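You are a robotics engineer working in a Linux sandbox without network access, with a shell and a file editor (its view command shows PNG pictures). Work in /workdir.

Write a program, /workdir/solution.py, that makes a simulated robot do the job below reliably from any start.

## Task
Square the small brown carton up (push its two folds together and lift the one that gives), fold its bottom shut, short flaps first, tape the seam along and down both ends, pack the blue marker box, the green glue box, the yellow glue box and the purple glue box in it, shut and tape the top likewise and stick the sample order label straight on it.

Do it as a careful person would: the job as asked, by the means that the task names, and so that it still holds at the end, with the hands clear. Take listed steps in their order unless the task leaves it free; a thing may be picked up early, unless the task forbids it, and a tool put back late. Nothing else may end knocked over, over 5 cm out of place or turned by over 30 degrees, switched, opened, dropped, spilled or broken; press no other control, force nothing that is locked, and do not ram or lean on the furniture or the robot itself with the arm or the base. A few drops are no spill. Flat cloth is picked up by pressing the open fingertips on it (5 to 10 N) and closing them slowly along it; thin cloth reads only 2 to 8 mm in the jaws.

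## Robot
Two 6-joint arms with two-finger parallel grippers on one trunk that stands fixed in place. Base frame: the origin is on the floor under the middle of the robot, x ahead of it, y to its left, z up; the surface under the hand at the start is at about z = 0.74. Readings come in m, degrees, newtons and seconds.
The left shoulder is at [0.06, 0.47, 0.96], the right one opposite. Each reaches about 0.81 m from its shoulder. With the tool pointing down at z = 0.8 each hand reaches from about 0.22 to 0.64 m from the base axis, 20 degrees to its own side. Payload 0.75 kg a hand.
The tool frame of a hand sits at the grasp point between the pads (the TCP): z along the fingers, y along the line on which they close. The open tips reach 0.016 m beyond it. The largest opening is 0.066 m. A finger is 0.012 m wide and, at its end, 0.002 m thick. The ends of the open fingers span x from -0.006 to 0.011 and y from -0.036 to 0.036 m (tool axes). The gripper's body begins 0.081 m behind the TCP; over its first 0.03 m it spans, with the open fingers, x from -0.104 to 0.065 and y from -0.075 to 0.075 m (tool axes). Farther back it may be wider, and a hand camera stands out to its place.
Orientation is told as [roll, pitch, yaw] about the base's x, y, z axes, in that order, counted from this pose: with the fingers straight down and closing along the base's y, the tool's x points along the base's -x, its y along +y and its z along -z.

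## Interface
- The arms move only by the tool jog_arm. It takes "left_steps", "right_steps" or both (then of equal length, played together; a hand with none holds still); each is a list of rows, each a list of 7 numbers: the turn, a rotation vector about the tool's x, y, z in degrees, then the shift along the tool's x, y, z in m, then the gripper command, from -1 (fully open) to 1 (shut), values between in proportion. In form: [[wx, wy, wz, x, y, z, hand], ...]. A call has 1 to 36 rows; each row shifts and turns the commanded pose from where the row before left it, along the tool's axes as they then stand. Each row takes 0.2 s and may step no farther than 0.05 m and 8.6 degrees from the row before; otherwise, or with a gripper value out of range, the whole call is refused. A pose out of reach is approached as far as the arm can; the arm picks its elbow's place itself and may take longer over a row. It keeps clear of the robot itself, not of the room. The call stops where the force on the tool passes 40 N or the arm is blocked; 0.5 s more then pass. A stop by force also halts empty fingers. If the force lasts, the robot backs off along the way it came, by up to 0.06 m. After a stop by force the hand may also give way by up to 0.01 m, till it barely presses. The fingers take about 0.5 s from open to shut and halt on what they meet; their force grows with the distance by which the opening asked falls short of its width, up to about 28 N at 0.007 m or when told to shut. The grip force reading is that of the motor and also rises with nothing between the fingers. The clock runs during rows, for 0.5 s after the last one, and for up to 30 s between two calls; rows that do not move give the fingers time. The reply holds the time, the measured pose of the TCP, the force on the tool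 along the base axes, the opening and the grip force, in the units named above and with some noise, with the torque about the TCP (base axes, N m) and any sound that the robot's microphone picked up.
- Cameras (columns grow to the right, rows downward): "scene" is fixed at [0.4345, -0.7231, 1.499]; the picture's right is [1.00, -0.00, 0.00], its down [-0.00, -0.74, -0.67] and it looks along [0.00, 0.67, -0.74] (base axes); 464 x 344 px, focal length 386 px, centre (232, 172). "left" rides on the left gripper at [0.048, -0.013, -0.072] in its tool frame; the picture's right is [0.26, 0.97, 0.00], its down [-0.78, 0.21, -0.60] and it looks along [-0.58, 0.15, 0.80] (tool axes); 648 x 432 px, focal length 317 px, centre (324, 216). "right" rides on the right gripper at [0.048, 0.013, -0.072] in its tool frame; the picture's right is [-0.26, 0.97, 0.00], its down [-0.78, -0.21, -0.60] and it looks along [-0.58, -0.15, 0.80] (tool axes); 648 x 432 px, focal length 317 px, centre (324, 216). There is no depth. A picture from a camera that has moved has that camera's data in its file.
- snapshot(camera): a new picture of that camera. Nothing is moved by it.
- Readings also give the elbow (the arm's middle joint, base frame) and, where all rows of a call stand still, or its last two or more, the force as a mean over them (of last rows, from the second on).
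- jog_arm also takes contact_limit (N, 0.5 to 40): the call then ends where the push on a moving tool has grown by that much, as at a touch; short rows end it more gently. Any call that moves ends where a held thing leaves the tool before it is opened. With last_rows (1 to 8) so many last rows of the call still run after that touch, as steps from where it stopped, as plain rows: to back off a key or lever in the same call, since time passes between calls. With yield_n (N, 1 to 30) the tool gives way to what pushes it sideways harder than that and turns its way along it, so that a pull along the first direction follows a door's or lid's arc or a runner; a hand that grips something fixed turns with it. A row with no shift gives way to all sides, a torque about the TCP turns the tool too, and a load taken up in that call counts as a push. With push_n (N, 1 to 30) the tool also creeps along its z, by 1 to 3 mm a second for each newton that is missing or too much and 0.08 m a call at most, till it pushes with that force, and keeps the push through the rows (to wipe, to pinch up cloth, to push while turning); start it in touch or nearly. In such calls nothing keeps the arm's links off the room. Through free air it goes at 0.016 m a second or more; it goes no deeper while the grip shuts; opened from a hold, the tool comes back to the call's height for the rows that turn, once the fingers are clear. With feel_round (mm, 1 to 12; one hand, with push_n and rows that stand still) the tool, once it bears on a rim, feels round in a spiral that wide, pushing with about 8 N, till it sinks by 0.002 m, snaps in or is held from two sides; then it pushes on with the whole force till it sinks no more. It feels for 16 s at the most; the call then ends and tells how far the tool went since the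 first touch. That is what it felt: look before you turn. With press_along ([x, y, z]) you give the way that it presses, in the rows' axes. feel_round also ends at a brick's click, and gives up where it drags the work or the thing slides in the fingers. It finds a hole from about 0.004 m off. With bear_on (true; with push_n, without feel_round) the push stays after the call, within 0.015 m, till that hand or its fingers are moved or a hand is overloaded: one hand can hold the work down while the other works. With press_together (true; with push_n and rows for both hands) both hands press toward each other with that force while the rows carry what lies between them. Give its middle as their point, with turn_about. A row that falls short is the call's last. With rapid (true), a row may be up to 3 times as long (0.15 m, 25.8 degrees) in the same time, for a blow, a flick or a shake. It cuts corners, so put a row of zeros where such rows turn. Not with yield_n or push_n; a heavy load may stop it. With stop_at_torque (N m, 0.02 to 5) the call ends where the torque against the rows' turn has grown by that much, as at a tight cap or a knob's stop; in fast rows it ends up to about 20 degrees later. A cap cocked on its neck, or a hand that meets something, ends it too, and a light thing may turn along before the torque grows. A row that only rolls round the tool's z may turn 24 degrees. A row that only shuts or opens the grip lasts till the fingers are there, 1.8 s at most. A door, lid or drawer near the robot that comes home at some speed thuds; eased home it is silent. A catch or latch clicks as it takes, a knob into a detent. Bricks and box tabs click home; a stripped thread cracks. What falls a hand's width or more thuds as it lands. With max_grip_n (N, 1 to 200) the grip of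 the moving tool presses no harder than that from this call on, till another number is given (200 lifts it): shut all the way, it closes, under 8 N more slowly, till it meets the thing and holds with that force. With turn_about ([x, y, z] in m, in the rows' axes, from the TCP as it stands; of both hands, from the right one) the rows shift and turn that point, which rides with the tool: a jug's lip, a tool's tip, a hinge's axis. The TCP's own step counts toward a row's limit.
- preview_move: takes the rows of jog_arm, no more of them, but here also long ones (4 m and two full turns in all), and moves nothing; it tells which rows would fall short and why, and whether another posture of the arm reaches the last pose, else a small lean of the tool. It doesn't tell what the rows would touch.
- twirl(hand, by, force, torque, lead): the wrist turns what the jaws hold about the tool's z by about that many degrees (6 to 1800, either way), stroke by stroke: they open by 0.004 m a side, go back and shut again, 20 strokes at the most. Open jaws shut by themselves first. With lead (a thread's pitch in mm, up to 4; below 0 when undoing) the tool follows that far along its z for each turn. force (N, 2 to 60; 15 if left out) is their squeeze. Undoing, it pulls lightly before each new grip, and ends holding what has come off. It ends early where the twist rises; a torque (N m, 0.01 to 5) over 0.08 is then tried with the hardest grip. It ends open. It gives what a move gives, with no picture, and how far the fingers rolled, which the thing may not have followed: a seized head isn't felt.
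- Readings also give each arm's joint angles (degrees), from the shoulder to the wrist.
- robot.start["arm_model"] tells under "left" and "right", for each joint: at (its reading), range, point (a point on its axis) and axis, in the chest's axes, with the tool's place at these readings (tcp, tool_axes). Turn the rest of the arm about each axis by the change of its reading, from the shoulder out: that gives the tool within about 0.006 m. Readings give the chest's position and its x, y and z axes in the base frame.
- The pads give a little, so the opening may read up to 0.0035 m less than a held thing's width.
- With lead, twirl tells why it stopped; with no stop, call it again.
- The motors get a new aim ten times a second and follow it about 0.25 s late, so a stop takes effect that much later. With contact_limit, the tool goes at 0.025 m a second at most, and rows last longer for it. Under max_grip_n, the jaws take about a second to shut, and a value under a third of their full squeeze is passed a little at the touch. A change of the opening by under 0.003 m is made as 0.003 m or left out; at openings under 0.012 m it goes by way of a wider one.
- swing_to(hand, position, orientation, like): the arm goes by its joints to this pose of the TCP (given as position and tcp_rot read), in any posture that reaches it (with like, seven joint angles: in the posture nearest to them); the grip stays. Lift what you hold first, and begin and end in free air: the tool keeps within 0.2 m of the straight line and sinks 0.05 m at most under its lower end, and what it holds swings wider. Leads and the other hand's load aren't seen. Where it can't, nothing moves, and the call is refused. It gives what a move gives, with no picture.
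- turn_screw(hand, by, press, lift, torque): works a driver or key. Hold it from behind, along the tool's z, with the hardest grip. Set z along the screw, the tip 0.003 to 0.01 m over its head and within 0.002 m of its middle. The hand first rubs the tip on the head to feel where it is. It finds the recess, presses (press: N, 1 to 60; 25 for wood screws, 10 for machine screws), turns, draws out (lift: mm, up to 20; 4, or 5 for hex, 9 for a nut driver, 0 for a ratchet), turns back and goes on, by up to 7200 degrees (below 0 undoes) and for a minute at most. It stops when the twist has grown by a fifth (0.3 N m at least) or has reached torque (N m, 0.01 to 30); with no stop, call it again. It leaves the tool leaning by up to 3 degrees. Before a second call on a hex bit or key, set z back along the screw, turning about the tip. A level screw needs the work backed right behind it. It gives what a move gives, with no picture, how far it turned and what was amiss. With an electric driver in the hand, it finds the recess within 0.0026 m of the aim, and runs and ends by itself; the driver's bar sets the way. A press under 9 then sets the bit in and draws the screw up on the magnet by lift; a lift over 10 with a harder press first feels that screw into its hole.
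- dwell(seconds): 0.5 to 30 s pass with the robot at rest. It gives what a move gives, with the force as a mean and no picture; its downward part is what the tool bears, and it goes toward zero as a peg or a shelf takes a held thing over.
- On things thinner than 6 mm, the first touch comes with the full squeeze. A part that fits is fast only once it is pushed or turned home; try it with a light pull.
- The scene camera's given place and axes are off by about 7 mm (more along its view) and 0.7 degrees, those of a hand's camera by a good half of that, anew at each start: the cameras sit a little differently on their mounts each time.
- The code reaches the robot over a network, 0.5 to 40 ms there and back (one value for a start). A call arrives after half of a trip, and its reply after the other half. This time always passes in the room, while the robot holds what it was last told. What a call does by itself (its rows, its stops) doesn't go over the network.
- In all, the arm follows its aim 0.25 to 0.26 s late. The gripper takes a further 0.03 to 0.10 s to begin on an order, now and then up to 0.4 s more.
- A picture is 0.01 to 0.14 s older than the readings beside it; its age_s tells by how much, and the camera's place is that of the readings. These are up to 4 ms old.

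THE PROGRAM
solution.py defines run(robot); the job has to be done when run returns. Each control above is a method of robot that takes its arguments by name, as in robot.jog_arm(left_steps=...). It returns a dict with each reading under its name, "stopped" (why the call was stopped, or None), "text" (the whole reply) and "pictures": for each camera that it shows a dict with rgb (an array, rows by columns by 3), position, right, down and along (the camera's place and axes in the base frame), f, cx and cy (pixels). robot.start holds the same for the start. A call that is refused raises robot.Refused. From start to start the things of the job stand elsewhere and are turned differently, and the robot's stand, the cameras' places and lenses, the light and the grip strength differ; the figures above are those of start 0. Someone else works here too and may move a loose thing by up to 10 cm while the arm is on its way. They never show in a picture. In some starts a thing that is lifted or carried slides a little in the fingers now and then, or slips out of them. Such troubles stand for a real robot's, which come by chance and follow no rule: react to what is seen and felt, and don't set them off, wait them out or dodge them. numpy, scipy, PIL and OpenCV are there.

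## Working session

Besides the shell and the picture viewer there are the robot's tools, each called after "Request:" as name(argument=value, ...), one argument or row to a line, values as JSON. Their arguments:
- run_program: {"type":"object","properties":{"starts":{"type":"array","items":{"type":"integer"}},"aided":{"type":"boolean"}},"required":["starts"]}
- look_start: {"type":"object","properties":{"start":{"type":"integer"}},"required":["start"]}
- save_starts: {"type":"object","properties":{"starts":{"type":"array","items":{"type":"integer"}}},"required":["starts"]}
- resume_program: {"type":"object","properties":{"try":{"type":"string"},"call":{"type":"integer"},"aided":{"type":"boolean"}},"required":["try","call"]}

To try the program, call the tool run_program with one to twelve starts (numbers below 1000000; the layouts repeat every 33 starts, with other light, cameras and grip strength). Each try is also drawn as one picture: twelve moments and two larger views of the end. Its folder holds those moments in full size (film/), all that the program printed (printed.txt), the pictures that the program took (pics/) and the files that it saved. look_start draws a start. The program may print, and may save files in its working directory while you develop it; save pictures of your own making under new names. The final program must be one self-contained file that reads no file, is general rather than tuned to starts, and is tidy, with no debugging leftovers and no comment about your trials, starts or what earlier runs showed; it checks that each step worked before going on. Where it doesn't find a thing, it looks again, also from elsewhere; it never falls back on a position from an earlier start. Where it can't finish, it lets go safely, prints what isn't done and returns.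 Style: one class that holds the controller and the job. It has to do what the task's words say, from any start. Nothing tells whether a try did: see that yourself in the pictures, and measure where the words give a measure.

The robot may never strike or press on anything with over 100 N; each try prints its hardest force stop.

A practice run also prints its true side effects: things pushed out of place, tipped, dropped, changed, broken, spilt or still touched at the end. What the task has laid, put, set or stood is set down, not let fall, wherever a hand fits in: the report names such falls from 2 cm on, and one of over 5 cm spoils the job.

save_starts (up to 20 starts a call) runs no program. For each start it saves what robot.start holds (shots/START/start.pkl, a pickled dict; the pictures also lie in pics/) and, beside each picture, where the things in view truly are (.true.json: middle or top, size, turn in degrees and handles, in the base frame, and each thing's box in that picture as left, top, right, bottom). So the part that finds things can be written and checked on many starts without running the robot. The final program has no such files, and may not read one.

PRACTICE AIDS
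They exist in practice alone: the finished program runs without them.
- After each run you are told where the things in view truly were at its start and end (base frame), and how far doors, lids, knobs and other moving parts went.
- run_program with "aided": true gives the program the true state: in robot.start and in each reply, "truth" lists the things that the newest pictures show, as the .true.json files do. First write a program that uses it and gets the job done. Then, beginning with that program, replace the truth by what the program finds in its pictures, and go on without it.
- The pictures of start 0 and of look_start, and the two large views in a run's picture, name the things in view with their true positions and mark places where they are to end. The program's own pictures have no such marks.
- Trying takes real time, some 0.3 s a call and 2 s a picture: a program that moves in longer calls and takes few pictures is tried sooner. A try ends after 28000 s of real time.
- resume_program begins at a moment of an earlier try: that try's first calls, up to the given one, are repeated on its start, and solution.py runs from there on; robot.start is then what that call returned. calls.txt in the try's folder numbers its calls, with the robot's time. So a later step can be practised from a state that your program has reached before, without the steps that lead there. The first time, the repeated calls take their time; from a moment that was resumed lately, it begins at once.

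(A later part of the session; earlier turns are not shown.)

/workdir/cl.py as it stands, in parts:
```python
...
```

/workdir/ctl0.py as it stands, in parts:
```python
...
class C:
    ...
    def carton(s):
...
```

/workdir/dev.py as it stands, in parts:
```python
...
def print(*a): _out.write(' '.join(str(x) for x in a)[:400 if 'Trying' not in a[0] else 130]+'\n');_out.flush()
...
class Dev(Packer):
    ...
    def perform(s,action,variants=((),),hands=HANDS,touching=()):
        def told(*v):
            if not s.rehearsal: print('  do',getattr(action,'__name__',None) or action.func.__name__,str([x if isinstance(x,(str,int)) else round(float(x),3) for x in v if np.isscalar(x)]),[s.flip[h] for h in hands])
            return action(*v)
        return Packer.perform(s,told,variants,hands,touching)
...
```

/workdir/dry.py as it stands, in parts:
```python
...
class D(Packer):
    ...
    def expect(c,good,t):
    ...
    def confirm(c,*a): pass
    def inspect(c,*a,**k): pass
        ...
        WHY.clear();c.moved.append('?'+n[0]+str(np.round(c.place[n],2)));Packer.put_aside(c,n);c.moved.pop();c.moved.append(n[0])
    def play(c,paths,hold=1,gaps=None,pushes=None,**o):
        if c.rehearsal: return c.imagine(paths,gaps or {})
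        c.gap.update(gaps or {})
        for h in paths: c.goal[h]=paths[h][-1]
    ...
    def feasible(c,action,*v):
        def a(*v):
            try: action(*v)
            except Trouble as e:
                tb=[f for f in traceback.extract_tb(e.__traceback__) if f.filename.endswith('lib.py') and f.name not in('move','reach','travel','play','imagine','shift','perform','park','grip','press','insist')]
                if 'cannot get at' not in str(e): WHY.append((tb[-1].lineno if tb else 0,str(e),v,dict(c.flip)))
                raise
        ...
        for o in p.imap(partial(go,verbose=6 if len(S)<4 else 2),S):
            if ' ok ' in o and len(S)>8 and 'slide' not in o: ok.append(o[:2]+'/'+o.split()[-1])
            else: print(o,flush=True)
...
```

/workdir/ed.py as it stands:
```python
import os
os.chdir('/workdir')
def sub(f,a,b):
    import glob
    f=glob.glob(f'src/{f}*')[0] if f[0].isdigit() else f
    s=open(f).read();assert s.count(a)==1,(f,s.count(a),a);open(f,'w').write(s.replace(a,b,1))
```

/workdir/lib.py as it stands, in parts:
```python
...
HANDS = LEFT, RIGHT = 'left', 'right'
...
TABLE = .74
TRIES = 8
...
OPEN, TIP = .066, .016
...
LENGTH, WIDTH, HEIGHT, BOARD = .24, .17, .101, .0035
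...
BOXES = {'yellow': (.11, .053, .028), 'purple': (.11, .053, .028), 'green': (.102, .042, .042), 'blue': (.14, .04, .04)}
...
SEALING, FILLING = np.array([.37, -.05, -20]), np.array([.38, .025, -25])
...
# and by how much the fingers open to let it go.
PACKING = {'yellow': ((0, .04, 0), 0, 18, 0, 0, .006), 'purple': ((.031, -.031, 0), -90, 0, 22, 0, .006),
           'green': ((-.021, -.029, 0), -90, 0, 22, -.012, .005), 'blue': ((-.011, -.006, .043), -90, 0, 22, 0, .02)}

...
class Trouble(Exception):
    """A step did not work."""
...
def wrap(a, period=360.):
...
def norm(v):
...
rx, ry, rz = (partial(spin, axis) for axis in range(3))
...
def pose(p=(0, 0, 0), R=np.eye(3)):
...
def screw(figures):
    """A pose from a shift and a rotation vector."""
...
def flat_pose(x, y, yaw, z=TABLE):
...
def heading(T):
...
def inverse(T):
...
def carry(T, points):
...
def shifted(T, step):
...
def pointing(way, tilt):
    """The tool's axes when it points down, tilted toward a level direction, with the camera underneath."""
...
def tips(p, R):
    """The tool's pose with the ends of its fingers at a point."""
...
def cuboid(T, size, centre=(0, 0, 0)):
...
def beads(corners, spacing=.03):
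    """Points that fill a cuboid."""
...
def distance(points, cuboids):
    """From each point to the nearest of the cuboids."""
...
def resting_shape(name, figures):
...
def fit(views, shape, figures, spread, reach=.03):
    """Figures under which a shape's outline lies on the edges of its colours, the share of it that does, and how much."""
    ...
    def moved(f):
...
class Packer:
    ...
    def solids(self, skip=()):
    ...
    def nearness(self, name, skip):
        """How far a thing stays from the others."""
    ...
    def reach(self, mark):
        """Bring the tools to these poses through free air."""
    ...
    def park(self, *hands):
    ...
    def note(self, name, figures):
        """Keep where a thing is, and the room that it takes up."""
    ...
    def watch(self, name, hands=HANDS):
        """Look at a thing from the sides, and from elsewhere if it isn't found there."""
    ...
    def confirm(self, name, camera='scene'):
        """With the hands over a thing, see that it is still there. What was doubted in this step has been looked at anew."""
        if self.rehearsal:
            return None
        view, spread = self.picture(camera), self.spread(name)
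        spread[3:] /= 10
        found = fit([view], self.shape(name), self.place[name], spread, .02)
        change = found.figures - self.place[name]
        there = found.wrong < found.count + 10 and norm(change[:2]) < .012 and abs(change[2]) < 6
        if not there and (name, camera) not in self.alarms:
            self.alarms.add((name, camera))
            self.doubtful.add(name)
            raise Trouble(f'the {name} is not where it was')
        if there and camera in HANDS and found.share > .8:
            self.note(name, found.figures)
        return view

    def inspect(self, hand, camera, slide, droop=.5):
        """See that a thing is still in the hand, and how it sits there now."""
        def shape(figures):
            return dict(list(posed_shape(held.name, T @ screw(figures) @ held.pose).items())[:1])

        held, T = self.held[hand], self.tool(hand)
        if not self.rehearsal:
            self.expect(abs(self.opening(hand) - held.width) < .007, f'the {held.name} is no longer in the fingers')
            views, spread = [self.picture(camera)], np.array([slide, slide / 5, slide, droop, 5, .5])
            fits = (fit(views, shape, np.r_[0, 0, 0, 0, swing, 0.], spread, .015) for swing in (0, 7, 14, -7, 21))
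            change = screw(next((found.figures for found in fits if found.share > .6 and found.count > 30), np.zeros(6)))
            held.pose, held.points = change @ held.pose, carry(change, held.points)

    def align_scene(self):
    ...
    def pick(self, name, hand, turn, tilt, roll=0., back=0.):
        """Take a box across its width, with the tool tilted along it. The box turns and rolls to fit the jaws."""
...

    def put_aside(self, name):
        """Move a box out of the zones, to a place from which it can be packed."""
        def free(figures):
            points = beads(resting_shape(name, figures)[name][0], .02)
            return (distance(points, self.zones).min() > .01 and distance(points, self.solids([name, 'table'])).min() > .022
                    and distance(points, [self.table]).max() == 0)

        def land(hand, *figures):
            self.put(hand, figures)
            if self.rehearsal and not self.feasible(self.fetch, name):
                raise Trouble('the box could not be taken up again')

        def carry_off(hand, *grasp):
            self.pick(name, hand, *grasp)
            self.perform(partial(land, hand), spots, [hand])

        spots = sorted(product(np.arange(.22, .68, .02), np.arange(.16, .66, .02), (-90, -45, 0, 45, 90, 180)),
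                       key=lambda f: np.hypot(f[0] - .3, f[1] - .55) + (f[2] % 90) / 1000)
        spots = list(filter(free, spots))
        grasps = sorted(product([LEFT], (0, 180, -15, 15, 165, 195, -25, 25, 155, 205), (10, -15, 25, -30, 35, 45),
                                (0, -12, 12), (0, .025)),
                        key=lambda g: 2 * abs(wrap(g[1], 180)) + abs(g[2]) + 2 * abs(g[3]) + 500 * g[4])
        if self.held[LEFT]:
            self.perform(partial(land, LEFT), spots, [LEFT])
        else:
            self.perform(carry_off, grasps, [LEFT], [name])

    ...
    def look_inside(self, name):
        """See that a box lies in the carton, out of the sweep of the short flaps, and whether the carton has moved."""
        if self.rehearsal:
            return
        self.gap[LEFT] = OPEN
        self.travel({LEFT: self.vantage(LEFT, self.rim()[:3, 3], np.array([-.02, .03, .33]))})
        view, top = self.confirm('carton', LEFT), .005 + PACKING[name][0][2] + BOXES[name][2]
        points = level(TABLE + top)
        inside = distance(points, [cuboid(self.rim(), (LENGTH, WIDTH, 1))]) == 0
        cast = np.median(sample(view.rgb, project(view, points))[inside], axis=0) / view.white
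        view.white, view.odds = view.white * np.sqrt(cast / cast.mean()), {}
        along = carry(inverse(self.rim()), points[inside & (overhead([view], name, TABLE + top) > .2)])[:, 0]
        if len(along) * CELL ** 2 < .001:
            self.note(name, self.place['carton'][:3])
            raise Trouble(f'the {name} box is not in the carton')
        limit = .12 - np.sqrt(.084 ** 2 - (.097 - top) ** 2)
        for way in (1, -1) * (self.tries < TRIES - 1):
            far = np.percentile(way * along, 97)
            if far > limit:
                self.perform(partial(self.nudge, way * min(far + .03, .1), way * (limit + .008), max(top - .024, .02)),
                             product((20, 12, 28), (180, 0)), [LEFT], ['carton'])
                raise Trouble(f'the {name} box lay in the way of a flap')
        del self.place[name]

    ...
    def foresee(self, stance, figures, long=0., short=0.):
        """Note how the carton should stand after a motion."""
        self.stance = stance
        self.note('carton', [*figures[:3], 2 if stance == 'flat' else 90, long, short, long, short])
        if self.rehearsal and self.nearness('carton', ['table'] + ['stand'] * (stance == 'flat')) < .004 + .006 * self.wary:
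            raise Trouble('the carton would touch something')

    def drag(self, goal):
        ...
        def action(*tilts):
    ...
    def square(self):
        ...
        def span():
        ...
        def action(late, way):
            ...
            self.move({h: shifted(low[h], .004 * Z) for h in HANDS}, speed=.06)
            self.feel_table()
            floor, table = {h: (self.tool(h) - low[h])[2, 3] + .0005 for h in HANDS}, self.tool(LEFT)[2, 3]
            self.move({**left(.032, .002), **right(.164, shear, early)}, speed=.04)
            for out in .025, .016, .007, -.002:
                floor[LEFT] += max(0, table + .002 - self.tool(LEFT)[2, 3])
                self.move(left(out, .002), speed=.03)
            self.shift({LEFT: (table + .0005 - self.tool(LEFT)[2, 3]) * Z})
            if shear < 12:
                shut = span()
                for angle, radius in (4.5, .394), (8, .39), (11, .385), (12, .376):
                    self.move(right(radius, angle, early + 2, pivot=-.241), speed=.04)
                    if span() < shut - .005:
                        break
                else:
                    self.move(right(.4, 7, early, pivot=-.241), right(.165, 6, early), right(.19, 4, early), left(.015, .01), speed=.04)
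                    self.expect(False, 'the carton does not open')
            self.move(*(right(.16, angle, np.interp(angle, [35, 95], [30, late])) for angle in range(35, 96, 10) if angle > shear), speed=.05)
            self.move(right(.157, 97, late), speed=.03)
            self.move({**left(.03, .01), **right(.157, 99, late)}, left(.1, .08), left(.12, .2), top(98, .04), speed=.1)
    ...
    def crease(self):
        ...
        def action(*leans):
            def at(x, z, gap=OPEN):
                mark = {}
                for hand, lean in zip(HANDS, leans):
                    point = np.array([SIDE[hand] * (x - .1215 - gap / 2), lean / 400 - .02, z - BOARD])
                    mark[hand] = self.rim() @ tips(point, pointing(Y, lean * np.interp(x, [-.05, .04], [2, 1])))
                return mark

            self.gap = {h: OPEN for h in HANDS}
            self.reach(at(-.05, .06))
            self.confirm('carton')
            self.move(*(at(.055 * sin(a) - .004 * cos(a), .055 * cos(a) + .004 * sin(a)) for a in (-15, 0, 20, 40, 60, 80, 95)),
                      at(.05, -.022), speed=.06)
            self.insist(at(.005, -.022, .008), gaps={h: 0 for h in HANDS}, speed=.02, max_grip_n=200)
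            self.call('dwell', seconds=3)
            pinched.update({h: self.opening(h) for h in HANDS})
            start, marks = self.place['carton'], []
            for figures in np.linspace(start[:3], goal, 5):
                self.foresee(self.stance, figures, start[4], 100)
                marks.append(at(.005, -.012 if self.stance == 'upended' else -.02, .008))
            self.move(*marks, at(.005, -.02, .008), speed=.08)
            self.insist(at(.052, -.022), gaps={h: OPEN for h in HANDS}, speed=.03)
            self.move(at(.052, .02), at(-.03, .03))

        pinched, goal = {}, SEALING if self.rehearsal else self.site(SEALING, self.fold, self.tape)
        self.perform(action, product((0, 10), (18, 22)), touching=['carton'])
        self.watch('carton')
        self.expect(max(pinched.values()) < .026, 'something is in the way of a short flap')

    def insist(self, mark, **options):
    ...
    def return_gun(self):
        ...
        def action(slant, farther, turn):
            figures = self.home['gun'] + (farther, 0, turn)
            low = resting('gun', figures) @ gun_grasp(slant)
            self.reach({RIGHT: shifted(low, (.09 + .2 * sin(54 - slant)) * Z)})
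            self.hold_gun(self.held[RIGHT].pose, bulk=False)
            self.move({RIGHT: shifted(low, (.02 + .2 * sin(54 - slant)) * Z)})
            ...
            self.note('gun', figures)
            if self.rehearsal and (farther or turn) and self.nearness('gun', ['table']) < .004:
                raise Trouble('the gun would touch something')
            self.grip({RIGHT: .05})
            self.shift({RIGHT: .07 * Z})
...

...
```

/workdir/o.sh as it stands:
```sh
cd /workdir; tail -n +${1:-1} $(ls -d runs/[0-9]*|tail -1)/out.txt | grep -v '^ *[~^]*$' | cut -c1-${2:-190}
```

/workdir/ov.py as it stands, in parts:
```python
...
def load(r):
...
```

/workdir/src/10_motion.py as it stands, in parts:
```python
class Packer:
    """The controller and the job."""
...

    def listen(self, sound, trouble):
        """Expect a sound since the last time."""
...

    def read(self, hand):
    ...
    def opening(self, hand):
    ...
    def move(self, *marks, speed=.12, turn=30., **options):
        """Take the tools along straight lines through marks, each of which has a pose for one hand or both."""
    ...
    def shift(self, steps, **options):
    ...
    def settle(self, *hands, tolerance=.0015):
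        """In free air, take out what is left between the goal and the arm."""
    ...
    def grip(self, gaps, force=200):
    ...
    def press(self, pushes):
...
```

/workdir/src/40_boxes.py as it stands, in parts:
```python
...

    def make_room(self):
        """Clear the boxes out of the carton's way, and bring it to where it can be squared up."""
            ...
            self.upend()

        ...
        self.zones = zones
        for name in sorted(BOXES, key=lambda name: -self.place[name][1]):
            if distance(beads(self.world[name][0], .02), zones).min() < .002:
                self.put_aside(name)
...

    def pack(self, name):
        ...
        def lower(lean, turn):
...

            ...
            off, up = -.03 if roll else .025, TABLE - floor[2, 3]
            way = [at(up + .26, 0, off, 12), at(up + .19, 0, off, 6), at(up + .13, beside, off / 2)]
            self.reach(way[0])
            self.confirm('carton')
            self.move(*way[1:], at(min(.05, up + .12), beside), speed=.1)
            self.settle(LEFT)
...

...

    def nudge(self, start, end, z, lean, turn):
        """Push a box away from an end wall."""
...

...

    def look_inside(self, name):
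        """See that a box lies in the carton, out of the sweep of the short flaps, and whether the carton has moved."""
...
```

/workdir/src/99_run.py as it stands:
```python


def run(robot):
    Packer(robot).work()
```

```bash
cd /workdir && python3 - <<'E'
from ed import *
# carton shift in squaring
sub('50', """            if shear < 12:
                shut = span()
""", """            if shear < 12:
                self.foresee('flat', [*carry(T, (WIDTH - LENGTH) / 2 * X)[:2], heading(T)])
                shut = span()
""")
# gun confirm, inspect
sub('30', "there = found.wrong < found.count + 10 and", "there = found.wrong < found.count * (1 + (name == 'gun')) + 10 and")
sub('30', """            fits = (fit(views, shape, np.r_[0, 0, 0, 0, swing, 0.], spread, .015) for swing in (0, 7, 14, -7, 21))
            change = screw(next((found.figures for found in fits if found.share > .6 and found.count > 30), np.zeros(6)))
            held.pose, held.points = change @ held.pose, carry(change, held.points)
""", """            fits = [fit(views, shape, np.r_[0, 0, 0, 0, swing, 0.], spread, .015) for swing in (0, 7, 14, -7, 21)]
            found = max(fits, key=lambda f: f.count * f.share)
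            if found.share > .45 and found.count > 30:
                held.pose, held.points = screw(found.figures) @ held.pose, carry(screw(found.figures), held.points)
""")
sub('00', "'blue': ((-.011, -.006, .043)", "'blue': ((-.016, -.006, .043)")
sub('00', "'purple': ((.031, -.031, 0)", "'purple': ((.032, -.031, 0)")
sub('40', '''    def put_aside(self, name):''', '''    def tow(self, name, turn, tilt, *step):
        """Drag a box under two fingertips to where it can be taken."""
        def at(figures, z):
            return {LEFT: flat_pose(*figures, TABLE + BOXES[name][2] + z) @ tips(np.zeros(3), rz(turn) @ pointing(Y, tilt))}

        way, self.gap[LEFT] = np.linspace(self.place[name], self.place[name] + step, 5), OPEN
        self.reach(at(way[0], .08))
        self.confirm(name, LEFT)
        self.move(at(way[0], .02))
        self.move(at(way[0], .002), speed=.03)
        self.press({LEFT: -5 * Z})
        self.move(*(at(figures, .002) for figures in way[1:]), speed=.03, turn=15)
        self.move(at(way[-1], .08), pushes={LEFT: 0 * Z})
        for figures in way[1:]:
            self.note(name, figures)
            if self.rehearsal and (self.nearness(name, ['table']) < .006 or distance(self.world[name][0], [self.table]).max() > .01):
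                raise Trouble('the box would touch something')
        if self.rehearsal and not self.feasible(self.fetch, name):
            raise Trouble('the box could not be taken up')
        self.watch(name, [LEFT])

    def put_aside(self, name):''')
s=open('dry.py').read()
s=s.replace("    def play(c,","""    def pick(c,n,h,*g):
        if not c.rehearsal and (len(g)>3 and (g[0]%180 or g[2] or g[3] or not 0<g[1]<30)): c.moved.insert(0,n[0]+str(g).replace(' ',''))
        Packer.pick(c,n,h,*g)
    def tow(c,n,*g):
        if not c.rehearsal: c.moved.insert(0,'TOW'+n[0]+str(np.round(g,2)))
        Packer.tow(c,n,*g)
    def probe(c,m): c.move(m,speed=.08)
    def play(c,""",1).replace("'slide' not in o","'slide' not in o and '(' not in o and 'TOW' not in o")
open('dry.py','w').write(s)
E
python3 mk.py lib; time OMP_NUM_THREADS=1 timeout 560 python3 dry.py 0 1 2 3 4 5 6 7 8 10 11 12 13 14 15 16 18 19 20 21 22 23 24 25 26 27 28 29 30 31 32
```

```text
 3 0.41,-0.05,-100 0.37,-0.05,-20 0.37,-0.05,-20 g(-25,35,-12,0.025) b y g ok 12s
 5 0.47,0.05,-72 0.37,-0.05,-20 0.37,-0.05,-20 g(180,-30,0,0) y g ok 30s
10 0.41,-0.03,-100 0.37,-0.05,-20 0.37,-0.05,-20 b(0,10,12,0) g b y p ok 11s
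15 0.43,-0.05,-90 0.37,-0.05,-20 0.37,-0.05,-20 b(180,-30,0,0) y b ok 15s
20 0.39,0.13,-72 0.37,-0.05,-20 0.37,-0.05,-20 p b slideturn the [  0.38   0.06 -25.  ] ok 108s
24 0.43,-0.01,-100 0.37,-0.05,-20 0.37,-0.05,-20 g(0,10,12,0) p(0,10,0,0.025) p y g ok 11s
26 0.49,-0.01,-90 0.38,-0.05,-20 0.38,-0.05,-20 g(180,-30,12,0) b(0,35,0,0) p b y g ok 50s
28 0.41,0.03,-72 0.37,-0.05,-20 0.37,-0.05,-20 b(0,10,0,0.025) y b ok 27s
ok  0/11s  1/10s  2/38s  4/15s  6/18s  7/34s  8/10s 11/10s 12/6s 13/7s 14/8s 16/13s 18/8s 19/46s 21/11s 22/34s 23/7s 25/9s 27/12s 29/24s 30/9s 31/14s 32/8s
real	5m15.812s
user	10m17.782s
sys	0m2.553s
```

```bash
cd /workdir && python3 - <<'E'
s=open('src/40_boxes.py').read()
a=s.index('    def pick(');b=s.index('    def tow(')
s=s[:a]+'''    def pick(self, name, turn, tilt, roll=0., back=0.):
        """Take a box across its width, with the tool tilted along it. The box turns and rolls to fit the jaws."""
        def at(z):
            box = flat_pose(*self.place[name][:2], self.place[name][2] + turn, TABLE + z + abs(roll) / 3000)
            return {LEFT: box @ pose(size[2] / 2 * Z, rx(roll)) @ pose(-size[2] / 2 * Z) @ grasp}

        size, self.gap[LEFT] = BOXES[name], OPEN
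        grasp = pose((-back, 0, size[2] - .004), pointing(X, tilt))
        self.park(RIGHT)
        self.reach(at(.1))
        self.confirm(name, LEFT)
        self.move(at(.045))
        self.settle(LEFT)
        self.confirm(name, LEFT)
        self.probe(at(0))
        self.grip({LEFT: 0}, force=15)
        self.expect(abs(self.opening(LEFT) - size[1]) < .006, f'the {name} box is not in the fingers')
        box = inverse(grasp)
        self.held[LEFT] = SimpleNamespace(name=name, pose=box, points=beads(cuboid(box, size, (size[2] / 2 + .004) * Z)),
                                          width=size[1], mass=.08, tip=TIP * Z)
        del self.world[name]
        self.move(at(.07))
        self.inspect(LEFT, LEFT, .004)

    def fetch(self, name):
        """Take a box in the way that suits its place in the carton."""
        self.perform(partial(self.pick, name), [(turn, PACKING[name][3], roll) for roll in (0, -10, 10) for turn in (0, 180)],
                     [LEFT], [name])

    def put(self, *figures):
        """Set the box in the hand down on the table, where it can be fetched from."""
        box = self.held[LEFT]
        low = flat_pose(*figures, TABLE + .001) @ inverse(box.pose)
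        self.reach({LEFT: shifted(low, .07 * Z)})
        self.move({LEFT: low}, speed=.08)
        self.grip({LEFT: OPEN})
        self.held[LEFT] = None
        self.note(box.name, figures)
        self.shift({LEFT: .08 * Z})
        self.require(lambda: self.feasible(self.fetch, box.name), 'the box could not be taken up again')

'''+s[b:]
s=s.replace('''            if self.rehearsal and (self.nearness(name, ['table']) < .006 or distance(self.world[name][0], [self.table]).max() > .01):
                raise Trouble('the box would touch something')
        if self.rehearsal and not self.feasible(self.fetch, name):
            raise Trouble('the box could not be taken up')
''','''            self.require(lambda: self.nearness(name, ['table']) > .006, 'the box would touch something')
        self.require(lambda: distance(self.world[name][0], [self.table]).max() < .01, 'the box would come too near the edge')
        self.require(lambda: self.feasible(self.fetch, name), 'the box could not be taken up')
''')
a=s.index('    def put_aside(');b=s.index('    def make_room(')
s=s[:a]+'''    def put_aside(self, name):
        """Carry a box out of the zones. If it can only be taken awkwardly, rather drag it a little."""
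        def free(figures):
            points = beads(resting_shape(name, figures)[name][0], .02)
            return (distance(points, self.zones).min() > .01 and distance(points, self.solids([name, 'table'])).min() > .022
                    and distance(points, [self.table]).max() == 0)

        def carry_off(*grasp):
            if grasp:
                self.pick(name, *grasp)
            self.perform(self.put, spots, [LEFT])

        spots = sorted(product(np.arange(.22, .68, .02), np.arange(.16, .66, .02), (-90, -45, 0, 45, 90, 180)),
                       key=lambda f: np.hypot(f[0] - .3, f[1] - .55) + (f[2] % 90) / 1000)
        spots = list(filter(free, spots))
        grasps = product((0, 180, -15, 15, 165, 195, -25, 25, 155, 205), (10, -15, 25, -30, 35, 45), (0, -12, 12), (0, .025))
        drags = product((0, 180), (0, 9), np.arange(-2, 3) * .035, np.arange(-2, 3) * .035, (0, -30, 30))
        ways = [(2 * abs(wrap(g[0], 180)) + abs(g[1]) + 2 * abs(g[2]) + 500 * g[3], partial(carry_off, *g)) for g in grasps]
        ways += [(55 + 50 * norm(np.array(d[2:]) * (1, 1, .001)), partial(self.tow, name, *d)) for d in drags if any(d[2:])]
        if self.held[LEFT]:
            return carry_off()
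        return self.perform(lambda _, way: way(), sorted(ways, key=lambda way: way[0]), [LEFT], [name])

'''+s[b:]
s=s.replace('''        for name in sorted(BOXES, key=lambda name: -self.place[name][1]):
            if''','''        for name in sorted(BOXES, key=lambda name: -self.place[name][1]) * 2:
            if''')
open('src/40_boxes.py','w').write(s)
from ed import *
sub('10','''    def listen(self''','''    def require(self, test, trouble):
        """A condition that is only tested in a rehearsal."""
        if self.rehearsal and not test():
            raise Trouble(trouble)

    def listen(self''')
sub('50','''        if self.rehearsal and self.nearness('carton', ['table'] + ['stand'] * (stance == 'flat')) < .004 + .006 * self.wary:
            raise Trouble('the carton would touch something')
''','''        self.require(lambda: self.nearness('carton', ['table'] + ['stand'] * (stance == 'flat')) > .004 + .006 * self.wary,
                     'the carton would touch something')
''')
sub('60','''            if self.rehearsal and (farther or turn) and self.nearness('gun', ['table']) < .004:
                raise Trouble('the gun would touch something')
''','''            self.require(lambda: not (farther or turn) or self.nearness('gun', ['table']) > .004, 'the gun would touch something')
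''')
s=open('dry.py').read()
s=s.replace("def pick(c,n,h,*g)","def pick(c,n,*g)").replace("Packer.pick(c,n,h,*g)","Packer.pick(c,n,*g)").replace("'press','insist')","'press','insist','require')")
open('dry.py','w').write(s)
s=open('dev.py').read()
s=s.replace("""            if not s.rehearsal: print('  do',getattr(action,'__name__',None) or action.func.__name__,str([x if isinstance(x,(str,int)) else round(float(x),3) for x in v if np.isscalar(x)]),[s.flip[h] for h in hands])
""","""            a,w=(v[1].func,v[1].args) if v and isinstance(v[-1],partial) else (action,v)
            if not s.rehearsal: print('  do',getattr(a,'__name__',None) or a.func.__name__,str([x if isinstance(x,(str,int)) else round(float(x),3) for x in w if np.isscalar(x)]),[s.flip[h] for h in hands])
""")
open('dev.py','w').write(s)
E
python3 mk.py lib; time OMP_NUM_THREADS=1 timeout 560 python3 dry.py 3 9 17 26
```

```text
 3 0.41,-0.05,-100 0.37,-0.05,-20 0.37,-0.05,-20 g(-25,35,-12,0.025) b y g ok 16s
 9 0.39,0.01,-100 0.37,-0.05,-20 0.37,-0.05,-20 TOWy[0.   0.   0.04 0.   0.  ] p g y b y ok 23s
17 ['TOWg[ 0.  0.  0.  0. 30.]', 'p', 'g', '?b[  0.67   0.21 -71.  ]'] FAIL make room: the arms cannot get at it
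      self.reach(at(way[0], .08)) | the place is out of reach [0]
      self.reach({LEFT: shifted(low, .07 * Z)}) | the place is out of reach [0]
26 0.49,-0.01,-90 0.38,-0.05,-20 0.38,-0.05,-20 g(180,-30,12,0) b(0,35,0,0) p b y g ok 53s
ok
real	1m16.266s
user	2m25.373s
sys	0m0.594s
```

```bash
cd /workdir && python3 t_li.py 093 094; python3 ov.py 094_start111 $(python3 -c "
from ov import *
L,V=load('094_start111');print(','.join(str(n) for n,v in V.items() if v.step in (13,14) and v.hand=='left'))") 2 .8
```

```text
093_start104 y 160 [-48.  55.] lim 70 p 234 [ 1. 55.] lim 70 g 158 [-33.   8.] lim 56 b 188 [-27.  13.] lim 39
094_start107 y 227 [-52.  54.] lim 70 p 215 [ 0. 54.] lim 70 g 137 [-36.   4.] lim 56 b 192 [-26.  15.] lim 39
094_start108 none
094_start110 y 221 [-51.  54.] lim 70 p 222 [ 1. 56.] lim 70 g 153 [-36.   5.] lim 56 b 207 [-23.  16.] lim 39
094_start111 y 232 [-54.  53.] lim 70 p 226 [ 0. 54.] lim 70 g 151 [-39.   3.] lim 56 b 185 [-24.  16.] lim 39
```

View /workdir/v/a.png

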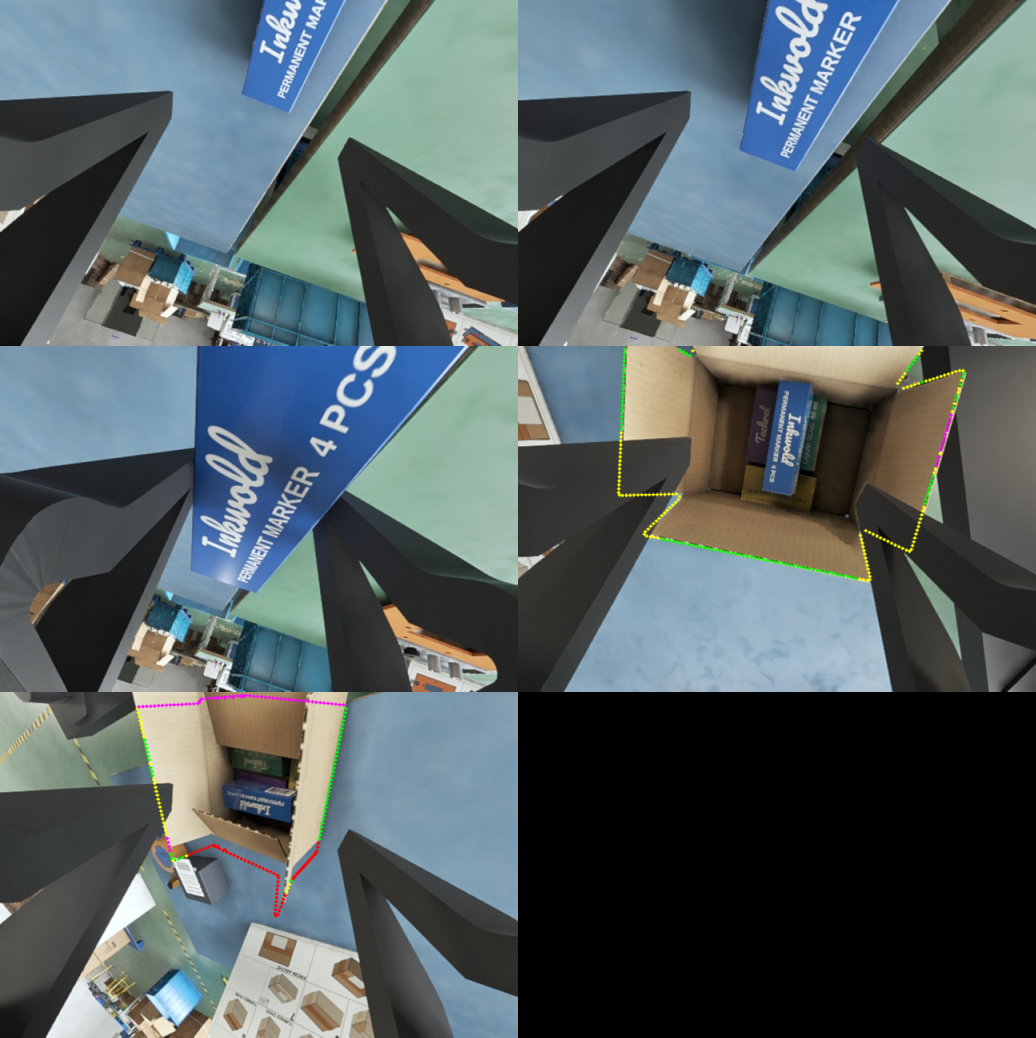

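```bash
cd /workdir && python3 - <<'E'
from ed import *
sub('40', '''        limit = .12 - np.sqrt(.084 ** 2 - (.097 - top) ** 2)
        for way in (1, -1) * (self.tries < TRIES - 1):
            far = np.percentile(way * along, 97)
            if far > limit:
                self.perform(partial(self.nudge, way * min(far + .03, .1), way * (limit + .008), max(top - .024, .02)),
                             product((20, 12, 28), (180, 0)), [LEFT], ['carton'])
                raise Trouble(f'the {name} box lay in the way of a flap')
''','''        sweep = .12 - np.sqrt(.084 ** 2 - (.097 - top) ** 2)
        for way, limit in ((1, .0145 if PACKING[name][0][2] else sweep), (-1, sweep)) * (self.tries < TRIES - 1):
            far = np.percentile(way * along, 97)
            if far > limit:
                self.perform(partial(self.nudge, way * min(far + .03, .1), way * (limit + .003), max(top - .024, .02)),
                             product((20, 12, 28), (180, 0)), [LEFT], ['carton'])
                raise Trouble(f'the {name} box lay too far from the middle')
''')
sub('40', "See that a box lies in the carton, out of the sweep of the short flaps, and whether the carton has moved.", "See that a box lies in the carton, out of the sweep of the short flaps and firmly on what is under it.")
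E
cat > ex/nd.py <<'E'
PACKING['blue']=((-.009,-.006,.043),-90,0,22,0,.02)
PACKING['yellow']=((.025, .04, 0), 0, 18, 0, 0, .006)
E
python3 mk.py dev from=094_start108:10 last=14 tries=4 ex=ex/nd.py
```

```text
resume /workdir/runs/094_start108 call 285
```

Request:
resume_program(
  try="094_start108",
  call=285,
  aided=true,
)

```text
start 108: the program ran to its end; ended at 968 s after 211 calls; force stops 0; side effects: none; picture: runs/095_start108/film.png
truly, at the start (base frame, m): small brown carton middle [0.38, 0.075, 0.742], turned -90.0 degrees; blue marker box middle [0.521, 0.247, 0.76], turned -169.0 degrees; small brown carton inside top [0.335, 0.075, 0.828], turned -90.0 degrees; green glue box middle [0.562, 0.35, 0.761], turned -173.0 degrees; yellow glue box middle [0.227, 0.336, 0.754], turned -101.0 degrees; purple glue box middle [0.381, 0.401, 0.754], turned 3.0 degrees; sample order label middle [0.475, -0.31, 0.815], turned -90.0 degrees; small brown carton back bottom flap middle [0.286, -0.095, 0.752], turned to 0.0 degrees (shut 90.0, open 0.0); small brown carton back wall middle [0.38, -0.095, 0.752], turned to 178.0 degrees (shut 90.0, open 0.0); small brown carton front bottom flap middle [0.286, 0.075, 0.742], turned to 0.0 degrees (shut 90.0, open 0.0); small brown carton left bottom flap middle [0.29, 0.11, 0.749], turned to 0.0 degrees (shut 90.0, open 0.0); small brown carton left wall middle [0.38, 0.11, 0.749], turned to 2.0 degrees (shut 90.0, open 0.0); small brown carton back top flap middle [0.474, -0.095, 0.752], turned to 0.0 degrees (shut 90.0, open 0.0); small brown carton front top flap middle [0.474, 0.075, 0.742], turned to 0.0 degrees (shut 90.0, open 0.0); small brown carton left top flap middle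 [0.47, 0.11, 0.749], turned to 0.0 degrees (shut 90.0, open 0.0); label feeder middle [0.501, -0.31, 0.777], turned -90.0 degrees
truly, at the end (base frame, m): small brown carton middle [0.347, -0.137, 0.792], turned 160.0 degrees; blue marker box middle [0.358, -0.057, 0.807], turned -111.0 degrees; green glue box middle [0.342, -0.073, 0.767], turned 74.0 degrees; yellow glue box middle [0.411, -0.005, 0.76], turned -20.0 degrees; purple glue box middle [0.396, -0.093, 0.761], turned -110.0 degrees; sample order label middle [0.475, -0.31, 0.815], turned -90.0 degrees; small brown carton front top flap middle [0.343, -0.15, 0.884], turned to -18.9 degrees (shut 90.0, open 0.0); small brown carton back top flap middle [0.407, 0.043, 0.883], turned to -21.2 degrees (shut 90.0, open 0.0); small brown carton right top flap middle [0.3, -0.025, 0.829], turned to 103.4 degrees (shut 90.0, open 0.0); small brown carton left top flap middle [0.448, -0.083, 0.845], turned to 81.6 degrees (shut 90.0, open 0.0); small brown carton back wall middle [0.401, 0.029, 0.792], turned to 92.2 degrees (shut 90.0, open 0.0); small brown carton right wall middle [0.26, -0.012, 0.792], turned to 87.8 degrees (shut 90.0, open 0.0); label feeder middle [0.501, -0.31, 0.777], turned -90.0 degrees; small brown carton left wall middle [0.489, -0.096, 0.792], turned to 87.8 degrees (shut 90.0, open 0.0); small brown carton right bottom flap middle [0.301, -0.025, 0.746], turned to 89.9 degrees (shut 90.0, open 0.0); blue tape gun middle [0.396, -0.444, 0.769], turned 11.0 degrees
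truly, parts that move: small brown carton back bottom flap turns from 90 (shut) to 0 (open) degrees: 0 at the start, 0 to 90.7 on the way, 90.2 at the end; small brown carton back wall turns from 90 (shut) to 0 (open) degrees: 178 at the start, 47.6 to 178 on the way, 92.2 at the end; small brown carton front bottom flap turns from 90 (shut) to 0 (open) degrees: 0 at the start, -0.5 to 90.7 on the way, 90.2 at the end; small brown carton left bottom flap turns from 90 (shut) to 0 (open) degrees: 0 at the start, -0.1 to 172 on the way, 89.9 at the end; small brown carton left wall turns from 90 (shut) to 0 (open) degrees: 2 at the start, 2 to 132.4 on the way, 87.8 at the end; small brown carton back top flap turns from 90 (shut) to 0 (open) degrees: 0 at the start, -42.5 to 3 on the way, -21.2 at the end; small brown carton front top flap turns from 90 (shut) to 0 (open) degrees: 0 at the start, -38.6 to 4.4 on the way, -18.9 at the end; small brown carton left top flap turns from 90 (shut) to 0 (open) degrees: 0 at the start, -37.5 to 137.2 on the way, 81.6 at the end
```

```bash
cd /workdir && ./o.sh | grep -v "conf\|inspect" | cut -c1-150
```

```text
== 10 pack the yellow box n285 t544
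  do tow ['yellow', 0, 0, 0.035, 0.0, 0] [0]
  see 295 yellow  (248,333,83) moved(-14,-5,3) err(1,-3,0) 0.98 47
  do pick [180, 0, -10] [0]
  do lower [0, 0] [0]
  do shove [0, 0] [0]
  do nudge [20, 180] [0]
  inside y(26,56,27,-2,10)
Trying to pack the yellow box: the yellow box lay too far from the middle
  see 337 carton  (355,40,-25,91,-15,-22,-21,-20) moved(-25,11,1) err(-1,1,1) 0.96 241
  do shove [0, 0] [0]
  do nudge [20, 180] [0]
  inside y(17,58,25,-1,7)
Trying to pack the yellow box: the yellow box lay too far from the middle
  see 358 carton  (334,51,-24,91,-16,-22,-21,-20) moved(-21,10,1) err(-1,1,1) 0.94 224
  do shove [0, 0] [0]
  do nudge [20, 180] [0]
  inside y(18,58,23,0,5)
Trying to pack the yellow box: the yellow box lay too far from the middle
  see 379 carton  (320,59,-24,91,-15,-22,-21,-20) moved(-14,8,1) err(0,2,0) 0.95 218
  do shove [0, 0] [0]
  inside y(17,58,23,0,5)
[388] end B(288,-21,792) y156 t90 BB90 BT-21 FT-19 LT-18 LW88 RB100 RT-19 
== 11 pack the purple box n388 t746
  do pick [0, 22, 0] [0]
  do lower [0, 0] [0]
  inside y(16,58,22,0,4) p(29,-30,22,-89,8)
[408] end B(287,-23,792) y155 t90 BB90 BT-21 FT-19 LT-18 LW88 RB100 RT-19 
== 12 pack the green box n408 t786
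  do pick [0, 22, 0] [0]
  do lower [0, 0] [0]
  inside y(17,58,21,0,3) p(35,-29,21,-90,8) g(-22,-29,29,-86,13)
[428] end B(288,-25,792) y155 t90 BB90 BT-21 FT-19 LT-18 LW88 RB92 RT-19 
== 13 pack the blue box n428 t825
  do pick [180, 22, -10] [0]
  do lower [0, 0] [0]
  do nudge [20, 180] [0]
  inside y(17,58,21,0,3) p(35,-29,21,-90,8) g(-23,-29,28,-86,10) b(-2,-9,66,-88,10)
Trying to pack the blue box: the blue box lay too far from the middle
  see 464 carton  (321,57,-24,92,-16,-23,-20,-20) moved(0,1,0) err(-1,2,1) 0.95 219
  inside y(17,58,21,0,3) p(34,-30,21,-90,8) g(-24,-30,27,-86,7) b(-15,-9,67,-90,7)
[468] end B(288,-25,792) y155 t90 BB90 BT-21 FB90 FT-19 LT-18 LW88 RB90 RT-19 
== 14 fold the short top flaps n468 t907
  do action [78, 58] [0, 1]
  see 480 carton  (372,-52,-20,91,-13,-21,-19,-22) moved(2,-2,0) err(1,0,0) 0.94 278
  do action [0, 18] [0, 0]
  see 494 carton  (374,-53,-20,91,-18,99,-17,100) moved(4,-3,0) err(0,1,0) 0.96 296
[496] end B(347,-137,792) y160 t90 BT-21 FT-19 LT82 LW88 RB90 RT103 
time 967.7 calls 496
```

```bash
cd /workdir && python3 - <<'E'
import pickle,glob
for d in sorted(glob.glob('runs/09[0345]*')):
    L=pickle.load(open(d+'/log.pkl','rb'));S=L['states'];o=d[5:]
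    for k in 4,14:
        if k in S and k+1 in S:
            o+=f'  {k}:'+str([(round(r['left_finger_gap']*1e3,1),round(r['right_finger_gap']*1e3,1)) for n,name,r,g in L['calls'] if S[k][0]<n<=S[k+1][0] and name=='dwell'])
    print(o)
E
python3 cl.py 094_start111 351-357 | cut -c1-140
```

```text
090_start101  4:[(5.1, 5.7)]
090_start103  4:[(4.6, 5.5)]
090_start104  4:[(5.0, 5.0)]
090_start106  4:[(7.6, 5.1)]
093_start104  14:[(5.6, 5.0)]
094_start107  4:[(4.6, 4.8)]  14:[(5.0, 4.6)]
094_start108  4:[(4.6, 5.3)]
094_start110  4:[(5.3, 4.8)]  14:[(5.5, 5.3)]
094_start111  4:[(4.9, 4.9)]  14:[(4.9, 0.0)]
095_start108  14:[(4.9, 20.6)]
351 jog_a l(-103.5, -20.7,  80.0) goal(-105, -20,  77) F(   2,  -1,   7) r( 109.8,  33.0,  92.1) goal( 104,  31,  79) F(   0,  -5,  10) 
352 jog_a l(-115.1, -18.1,  79.8) goal(-121, -20,  77) F(   9,  -4,   0) r( 127.1,  37.5, 107.7) goal( 121,  30,  80) F(   4,   6,  10) 
353 dwell l(-115.5, -17.9,  79.8) goal(-121, -20,  77) F(   9,  -3,   0) r( 127.0,  37.4, 107.8) goal( 121,  30,  80) F(   2,   6,  10) 
354 jog_a l( -99.5, -96.7,  80.3) goal(-102,-100,  79) F(  -8,   8,   2) r( 137.1, -20.4, 108.0) goal( 134, -30,  82) F(   4,  11,  10) 
355 jog_a l( -94.7,-104.4,  78.3) goal( -84, -98,  77) F( -17,   7,   4) r( 144.9, -25.8, 107.2) goal( 116, -31,  79) F(   8,   0,  13) 
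356 jog_a l(-164.5,-103.6, 128.4) goal(-166,-105, 129) F(   5,  -7,   0) r( 202.4, -25.0, 131.0) goal( 198, -25, 132) F(  -4,  -7,   1) 
357 jog_a l(-110.3,  93.3, 332.4) goal(-109,  90, 333) F(   6,  -1,   3) r( 203.1, -24.0, 131.6) goal( 198, -25, 132) F(  -3,  -4,   0) 
```

```bash
cd /workdir && python3 - <<'E'
from ed import *
sub('50', """            pinched.update({h: self.opening(h) for h in HANDS})
            start, marks = self.place['carton'], []
            for figures in np.linspace(start[:3], goal, 5):
""", """            pinched = self.rehearsal or all(.0025 < self.opening(h) < .012 for h in HANDS)
            start, marks = self.place['carton'], []
            for figures in np.linspace(start[:3], goal if pinched else start[:3], 5):
""")
sub('50', """            self.move(at(.052, .02), at(-.03, .03))

        pinched, goal = {}, SEALING if""", """            self.move(at(.052, .02), at(-.03, .03))
            self.expect(pinched, 'something is in the way of a short flap')

        goal = SEALING if""")
sub('50', """        self.expect(max(pinched.values()) < .026, 'something is in the way of a short flap')
""", "")
sub('40', """            way = [at(up + .26, 0, off, 12), at(up + .19, 0, off, 6), at(up + .13, beside, off / 2)]
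            self.reach(way[0])
            self.confirm('carton')
""", """            self.reach(at(up + .26, 0, off, 12))
            self.inspect(LEFT, LEFT, .004)
            self.confirm('carton')
            way = [at(up + .26, 0, off, 12), at(up + .19, 0, off, 6), at(up + .13, beside, off / 2)]
""")
s=open('src/40_boxes.py').read()
a=s.index('    def nudge(');b=s.index('    def look_inside(')
s=s[:a]+'''    def nudge(self, name, start, end, z, lean, turn):
        """Push a box away from an end wall."""
        def at(x, up=0.):
            point = np.array([x * way, (.042 - max(0, up - .04) / 6) * bool(roll), z + up])
            return {LEFT: flat_pose(*self.place['carton'][:3]) @ tips(point, rx(roll) @ pointing(way * X, lean) @ rz(turn))}

        way, roll = np.sign(start), PACKING[name][2]
        self.gap[LEFT] = .008 if roll else .04
        self.reach(at(.03, .24 - z))
        self.move(at(.05, .13 - z), at(abs(start), .04), at(abs(start)), speed=.07)
        self.move(at(abs(end)), speed=.02)
        self.move(at(abs(end) + .012, .03), at(.05, .13 - z), at(.03, .24 - z))

'''+s[b:]
s=s.replace("partial(self.nudge, way * min(far + .03, .1), way * (limit + .003), max(top - .024, .02))","partial(self.nudge, name, way * min(far + .025, .1), way * (limit + .003), max(top - .024, .025))")
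open('src/40_boxes.py','w').write(s)
E
cat > ex/nd.py <<'E'
PACKING['yellow']=((.025, .04, 0), 0, 18, 0, 0, .006)
PACKING['purple']=((.05, -.031, 0), -90, 0, 22, 0, .006)
E
python3 mk.py dev from=094_start108:10 last=11 tries=4 ex=ex/nd.py
```

```text
resume /workdir/runs/094_start108 call 285
```

Request:
resume_program(
  try="094_start108",
  call=285,
  aided=true,
)

```text
start 108: the program ran to its end; ended at 826 s after 142 calls; force stops 0; side effects: none; picture: runs/096_start108/film.png
truly, at the start (base frame, m): small brown carton middle [0.38, 0.075, 0.742], turned -90.0 degrees; blue marker box middle [0.521, 0.247, 0.76], turned -169.0 degrees; small brown carton inside top [0.335, 0.075, 0.828], turned -90.0 degrees; green glue box middle [0.562, 0.35, 0.761], turned -173.0 degrees; yellow glue box middle [0.227, 0.336, 0.754], turned -101.0 degrees; purple glue box middle [0.381, 0.401, 0.754], turned 3.0 degrees; sample order label middle [0.475, -0.31, 0.815], turned -90.0 degrees; small brown carton back bottom flap middle [0.286, -0.095, 0.752], turned to 0.0 degrees (shut 90.0, open 0.0); small brown carton back wall middle [0.38, -0.095, 0.752], turned to 178.0 degrees (shut 90.0, open 0.0); small brown carton front bottom flap middle [0.286, 0.075, 0.742], turned to 0.0 degrees (shut 90.0, open 0.0); small brown carton left bottom flap middle [0.29, 0.11, 0.749], turned to 0.0 degrees (shut 90.0, open 0.0); small brown carton left wall middle [0.38, 0.11, 0.749], turned to 2.0 degrees (shut 90.0, open 0.0); small brown carton back top flap middle [0.474, -0.095, 0.752], turned to 0.0 degrees (shut 90.0, open 0.0); small brown carton front top flap middle [0.474, 0.075, 0.742], turned to 0.0 degrees (shut 90.0, open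 0.0); small brown carton left top flap middle [0.47, 0.11, 0.749], turned to 0.0 degrees (shut 90.0, open 0.0); label feeder middle [0.501, -0.31, 0.777], turned -90.0 degrees
truly, at the end (base frame, m): small brown carton middle [0.3, -0.03, 0.792], turned 156.0 degrees; blue marker box middle [0.3, 0.458, 0.76], turned -180.0 degrees; small brown carton inside top [0.335, 0.05, 0.748], turned 156.0 degrees; green glue box middle [0.38, 0.557, 0.761], turned 90.0 degrees; yellow glue box middle [0.37, 0.098, 0.762], turned -23.0 degrees; purple glue box middle [0.346, 0.013, 0.762], turned -113.0 degrees; sample order label middle [0.475, -0.31, 0.815], turned -90.0 degrees; small brown carton back top flap middle [0.37, 0.146, 0.883], turned to -21.2 degrees (shut 90.0, open 0.0); small brown carton right top flap middle [0.207, 0.105, 0.88], turned to -18.7 degrees (shut 90.0, open 0.0); small brown carton front top flap middle [0.294, -0.043, 0.884], turned to -18.9 degrees (shut 90.0, open 0.0); small brown carton left top flap middle [0.456, -0.002, 0.88], turned to -18.5 degrees (shut 90.0, open 0.0); small brown carton back wall middle [0.363, 0.132, 0.792], turned to 92.3 degrees (shut 90.0, open 0.0); small brown carton right wall middle [0.22, 0.1, 0.792], turned to 87.7 degrees (shut 90.0, open 0.0); small brown carton left wall middle [0.443, 0.003, 0.792], turned to 87.7 degrees (shut 90.0, open 0.0); small brown carton right bottom flap middle [0.26, 0.084, 0.753], turned to 100.1 degrees (shut 90.0, open 0.0); small brown carton back bottom flap middle [0.346, 0.092, 0.742], turned to 90.4 degrees (shut 90.0, open 0.0)
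truly, parts that move: small brown carton back bottom flap turns from 90 (shut) to 0 (open) degrees: 0 at the start, 0 to 90.5 on the way, 90.4 at the end; small brown carton back wall turns from 90 (shut) to 0 (open) degrees: 178 at the start, 92.3 to 178 on the way, 92.3 at the end; small brown carton front bottom flap turns from 90 (shut) to 0 (open) degrees: 0 at the start, 0 to 90.5 on the way, 90.3 at the end; small brown carton left bottom flap turns from 90 (shut) to 0 (open) degrees: 0 at the start, 0 to 101.5 on the way, 90.8 at the end; small brown carton left wall turns from 90 (shut) to 0 (open) degrees: 2 at the start, 2 to 87.7 on the way, 87.7 at the end; small brown carton back top flap turns from 90 (shut) to 0 (open) degrees: 0 at the start, -21.3 to 0 on the way, -21.2 at the end; small brown carton front top flap turns from 90 (shut) to 0 (open) degrees: 0 at the start, -19 to 0 on the way, -18.9 at the end; small brown carton left top flap turns from 90 (shut) to 0 (open) degrees: 0 at the start, -18.6 to 0 on the way, -18.5 at the end
```

```bash
cd /workdir && ./o.sh | grep -v "conf" | cut -c1-150
```

```text
== 10 pack the yellow box n285 t544
  do tow ['yellow', 0, 0, 0.035, 0.0, 0] [0]
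  see 295 yellow  (245,334,83) moved(-17,-4,3) err(1,-1,0) 0.98 49
  do pick [180, 0, -10] [0]
  inspect 305 (0,-1,2,0,0,0) 0.92 109 doubt (14,5,10,5,12,4)
  inspect 305 (0,-1,2,0,0,0) 0.89 105 doubt (16,5,10,5,13,4)
  inspect 305 (-1,-1,2,0,1,0) 0.89 107 doubt (14,5,10,5,12,4)
  inspect 305 (0,-1,2,0,-1,0) 0.92 111 doubt (13,5,9,5,12,4)
  inspect 305 (-1,-1,2,0,2,0) 0.89 109 doubt (12,5,10,5,12,4)
  do lower [3, 0] [0]
  inspect 307 (1,0,1,0,0,0) 0.73 68 doubt (14,5,20,5,28,5)
  inspect 307 (1,0,2,0,3,0) 0.65 66 doubt (15,5,20,5,29,5)
  inspect 307 (1,0,4,0,6,0) 0.75 66 doubt (14,5,17,5,24,5)
  inspect 307 (1,0,-1,0,-3,0) 0.74 65 doubt (16,5,23,5,34,5)
  inspect 307 (1,0,7,0,12,0) 0.84 63 doubt (16,5,20,5,29,5)
  do shove [0, 0] [0]
  do nudge [20, 180] [0]
  inside y(27,55,29,-3,11)
Trying to pack the yellow box: the yellow box lay too far from the middle
  see 336 carton  (362,39,-25,91,-14,-21,-21,-20) moved(-20,10,1) err(0,1,1) 0.98 252
  do shove [0, 0] [0]
  do nudge [20, 180] [0]
  inside y(15,59,26,1,9)
Trying to pack the yellow box: the yellow box lay too far from the middle
  see 356 carton  (343,50,-24,91,-15,-22,-21,-20) moved(-18,9,1) err(-1,1,0) 0.96 231
  do shove [0, 0] [0]
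  do nudge [20, 180] [0]
  inside y(17,58,25,0,7)
Trying to pack the yellow box: the yellow box lay too far from the middle
  see 377 carton  (328,58,-23,91,-14,-21,-20,-20) moved(-16,7,1) err(0,1,0) 0.94 211
  do shove [0, 0] [0]
  inside y(16,58,24,0,6)
[386] end B(297,-23,792) y157 t90 BB90 BT-21 FT-19 LT-18 LW88 RB101 RT-19 
== 11 pack the purple box n386 t744
  do pick [0, 22, 0] [0]
  inspect 398 (0,0,1,0,0,0) 0.99 117 doubt (7,5,8,5,8,4)
  inspect 398 (-1,0,1,0,0,0) 0.99 117 doubt (7,5,8,5,8,4)
  inspect 398 (-1,0,1,0,1,0) 0.99 116 doubt (7,5,8,5,8,4)
  inspect 398 (0,0,1,0,0,0) 0.99 117 doubt (7,5,8,5,8,4)
  inspect 398 (1,0,6,0,8,0) 0.68 75 doubt (11,5,20,5,29,5)
  do lower [0, 0] [0]
  inspect 400 (0,0,0,0,0,0) 0.99 69 doubt (10,5,13,5,17,5)
  inspect 400 (0,0,0,0,1,0) 0.79 69 doubt (10,5,15,5,20,5)
  inspect 400 (1,0,3,0,6,0) 0.64 63 doubt (12,5,23,5,31,5)
  inspect 400 (0,0,-1,0,-1,0) 0.99 70 doubt (10,5,14,5,18,5)
  inspect 400 (1,0,6,0,11,0) 0.64 61 doubt (13,6,25,5,33,5)
  do nudge [20, 180] [0]
  inside y(16,59,23,1,5) p(46,-29,24,-89,2)
Trying to pack the purple box: the purple box lay too far from the middle
  see 423 carton  (331,53,-23,92,-16,-22,-17,-20) moved(1,1,0) err(-1,2,1) 0.95 224
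  inside y(16,59,22,1,4) p(29,-29,22,-89,8)
[427] end B(300,-30,792) y156 t90 BB90 BT-21 FT-19 LT-18 LW88 RB100 RT-19 
time 825.5 calls 427
```

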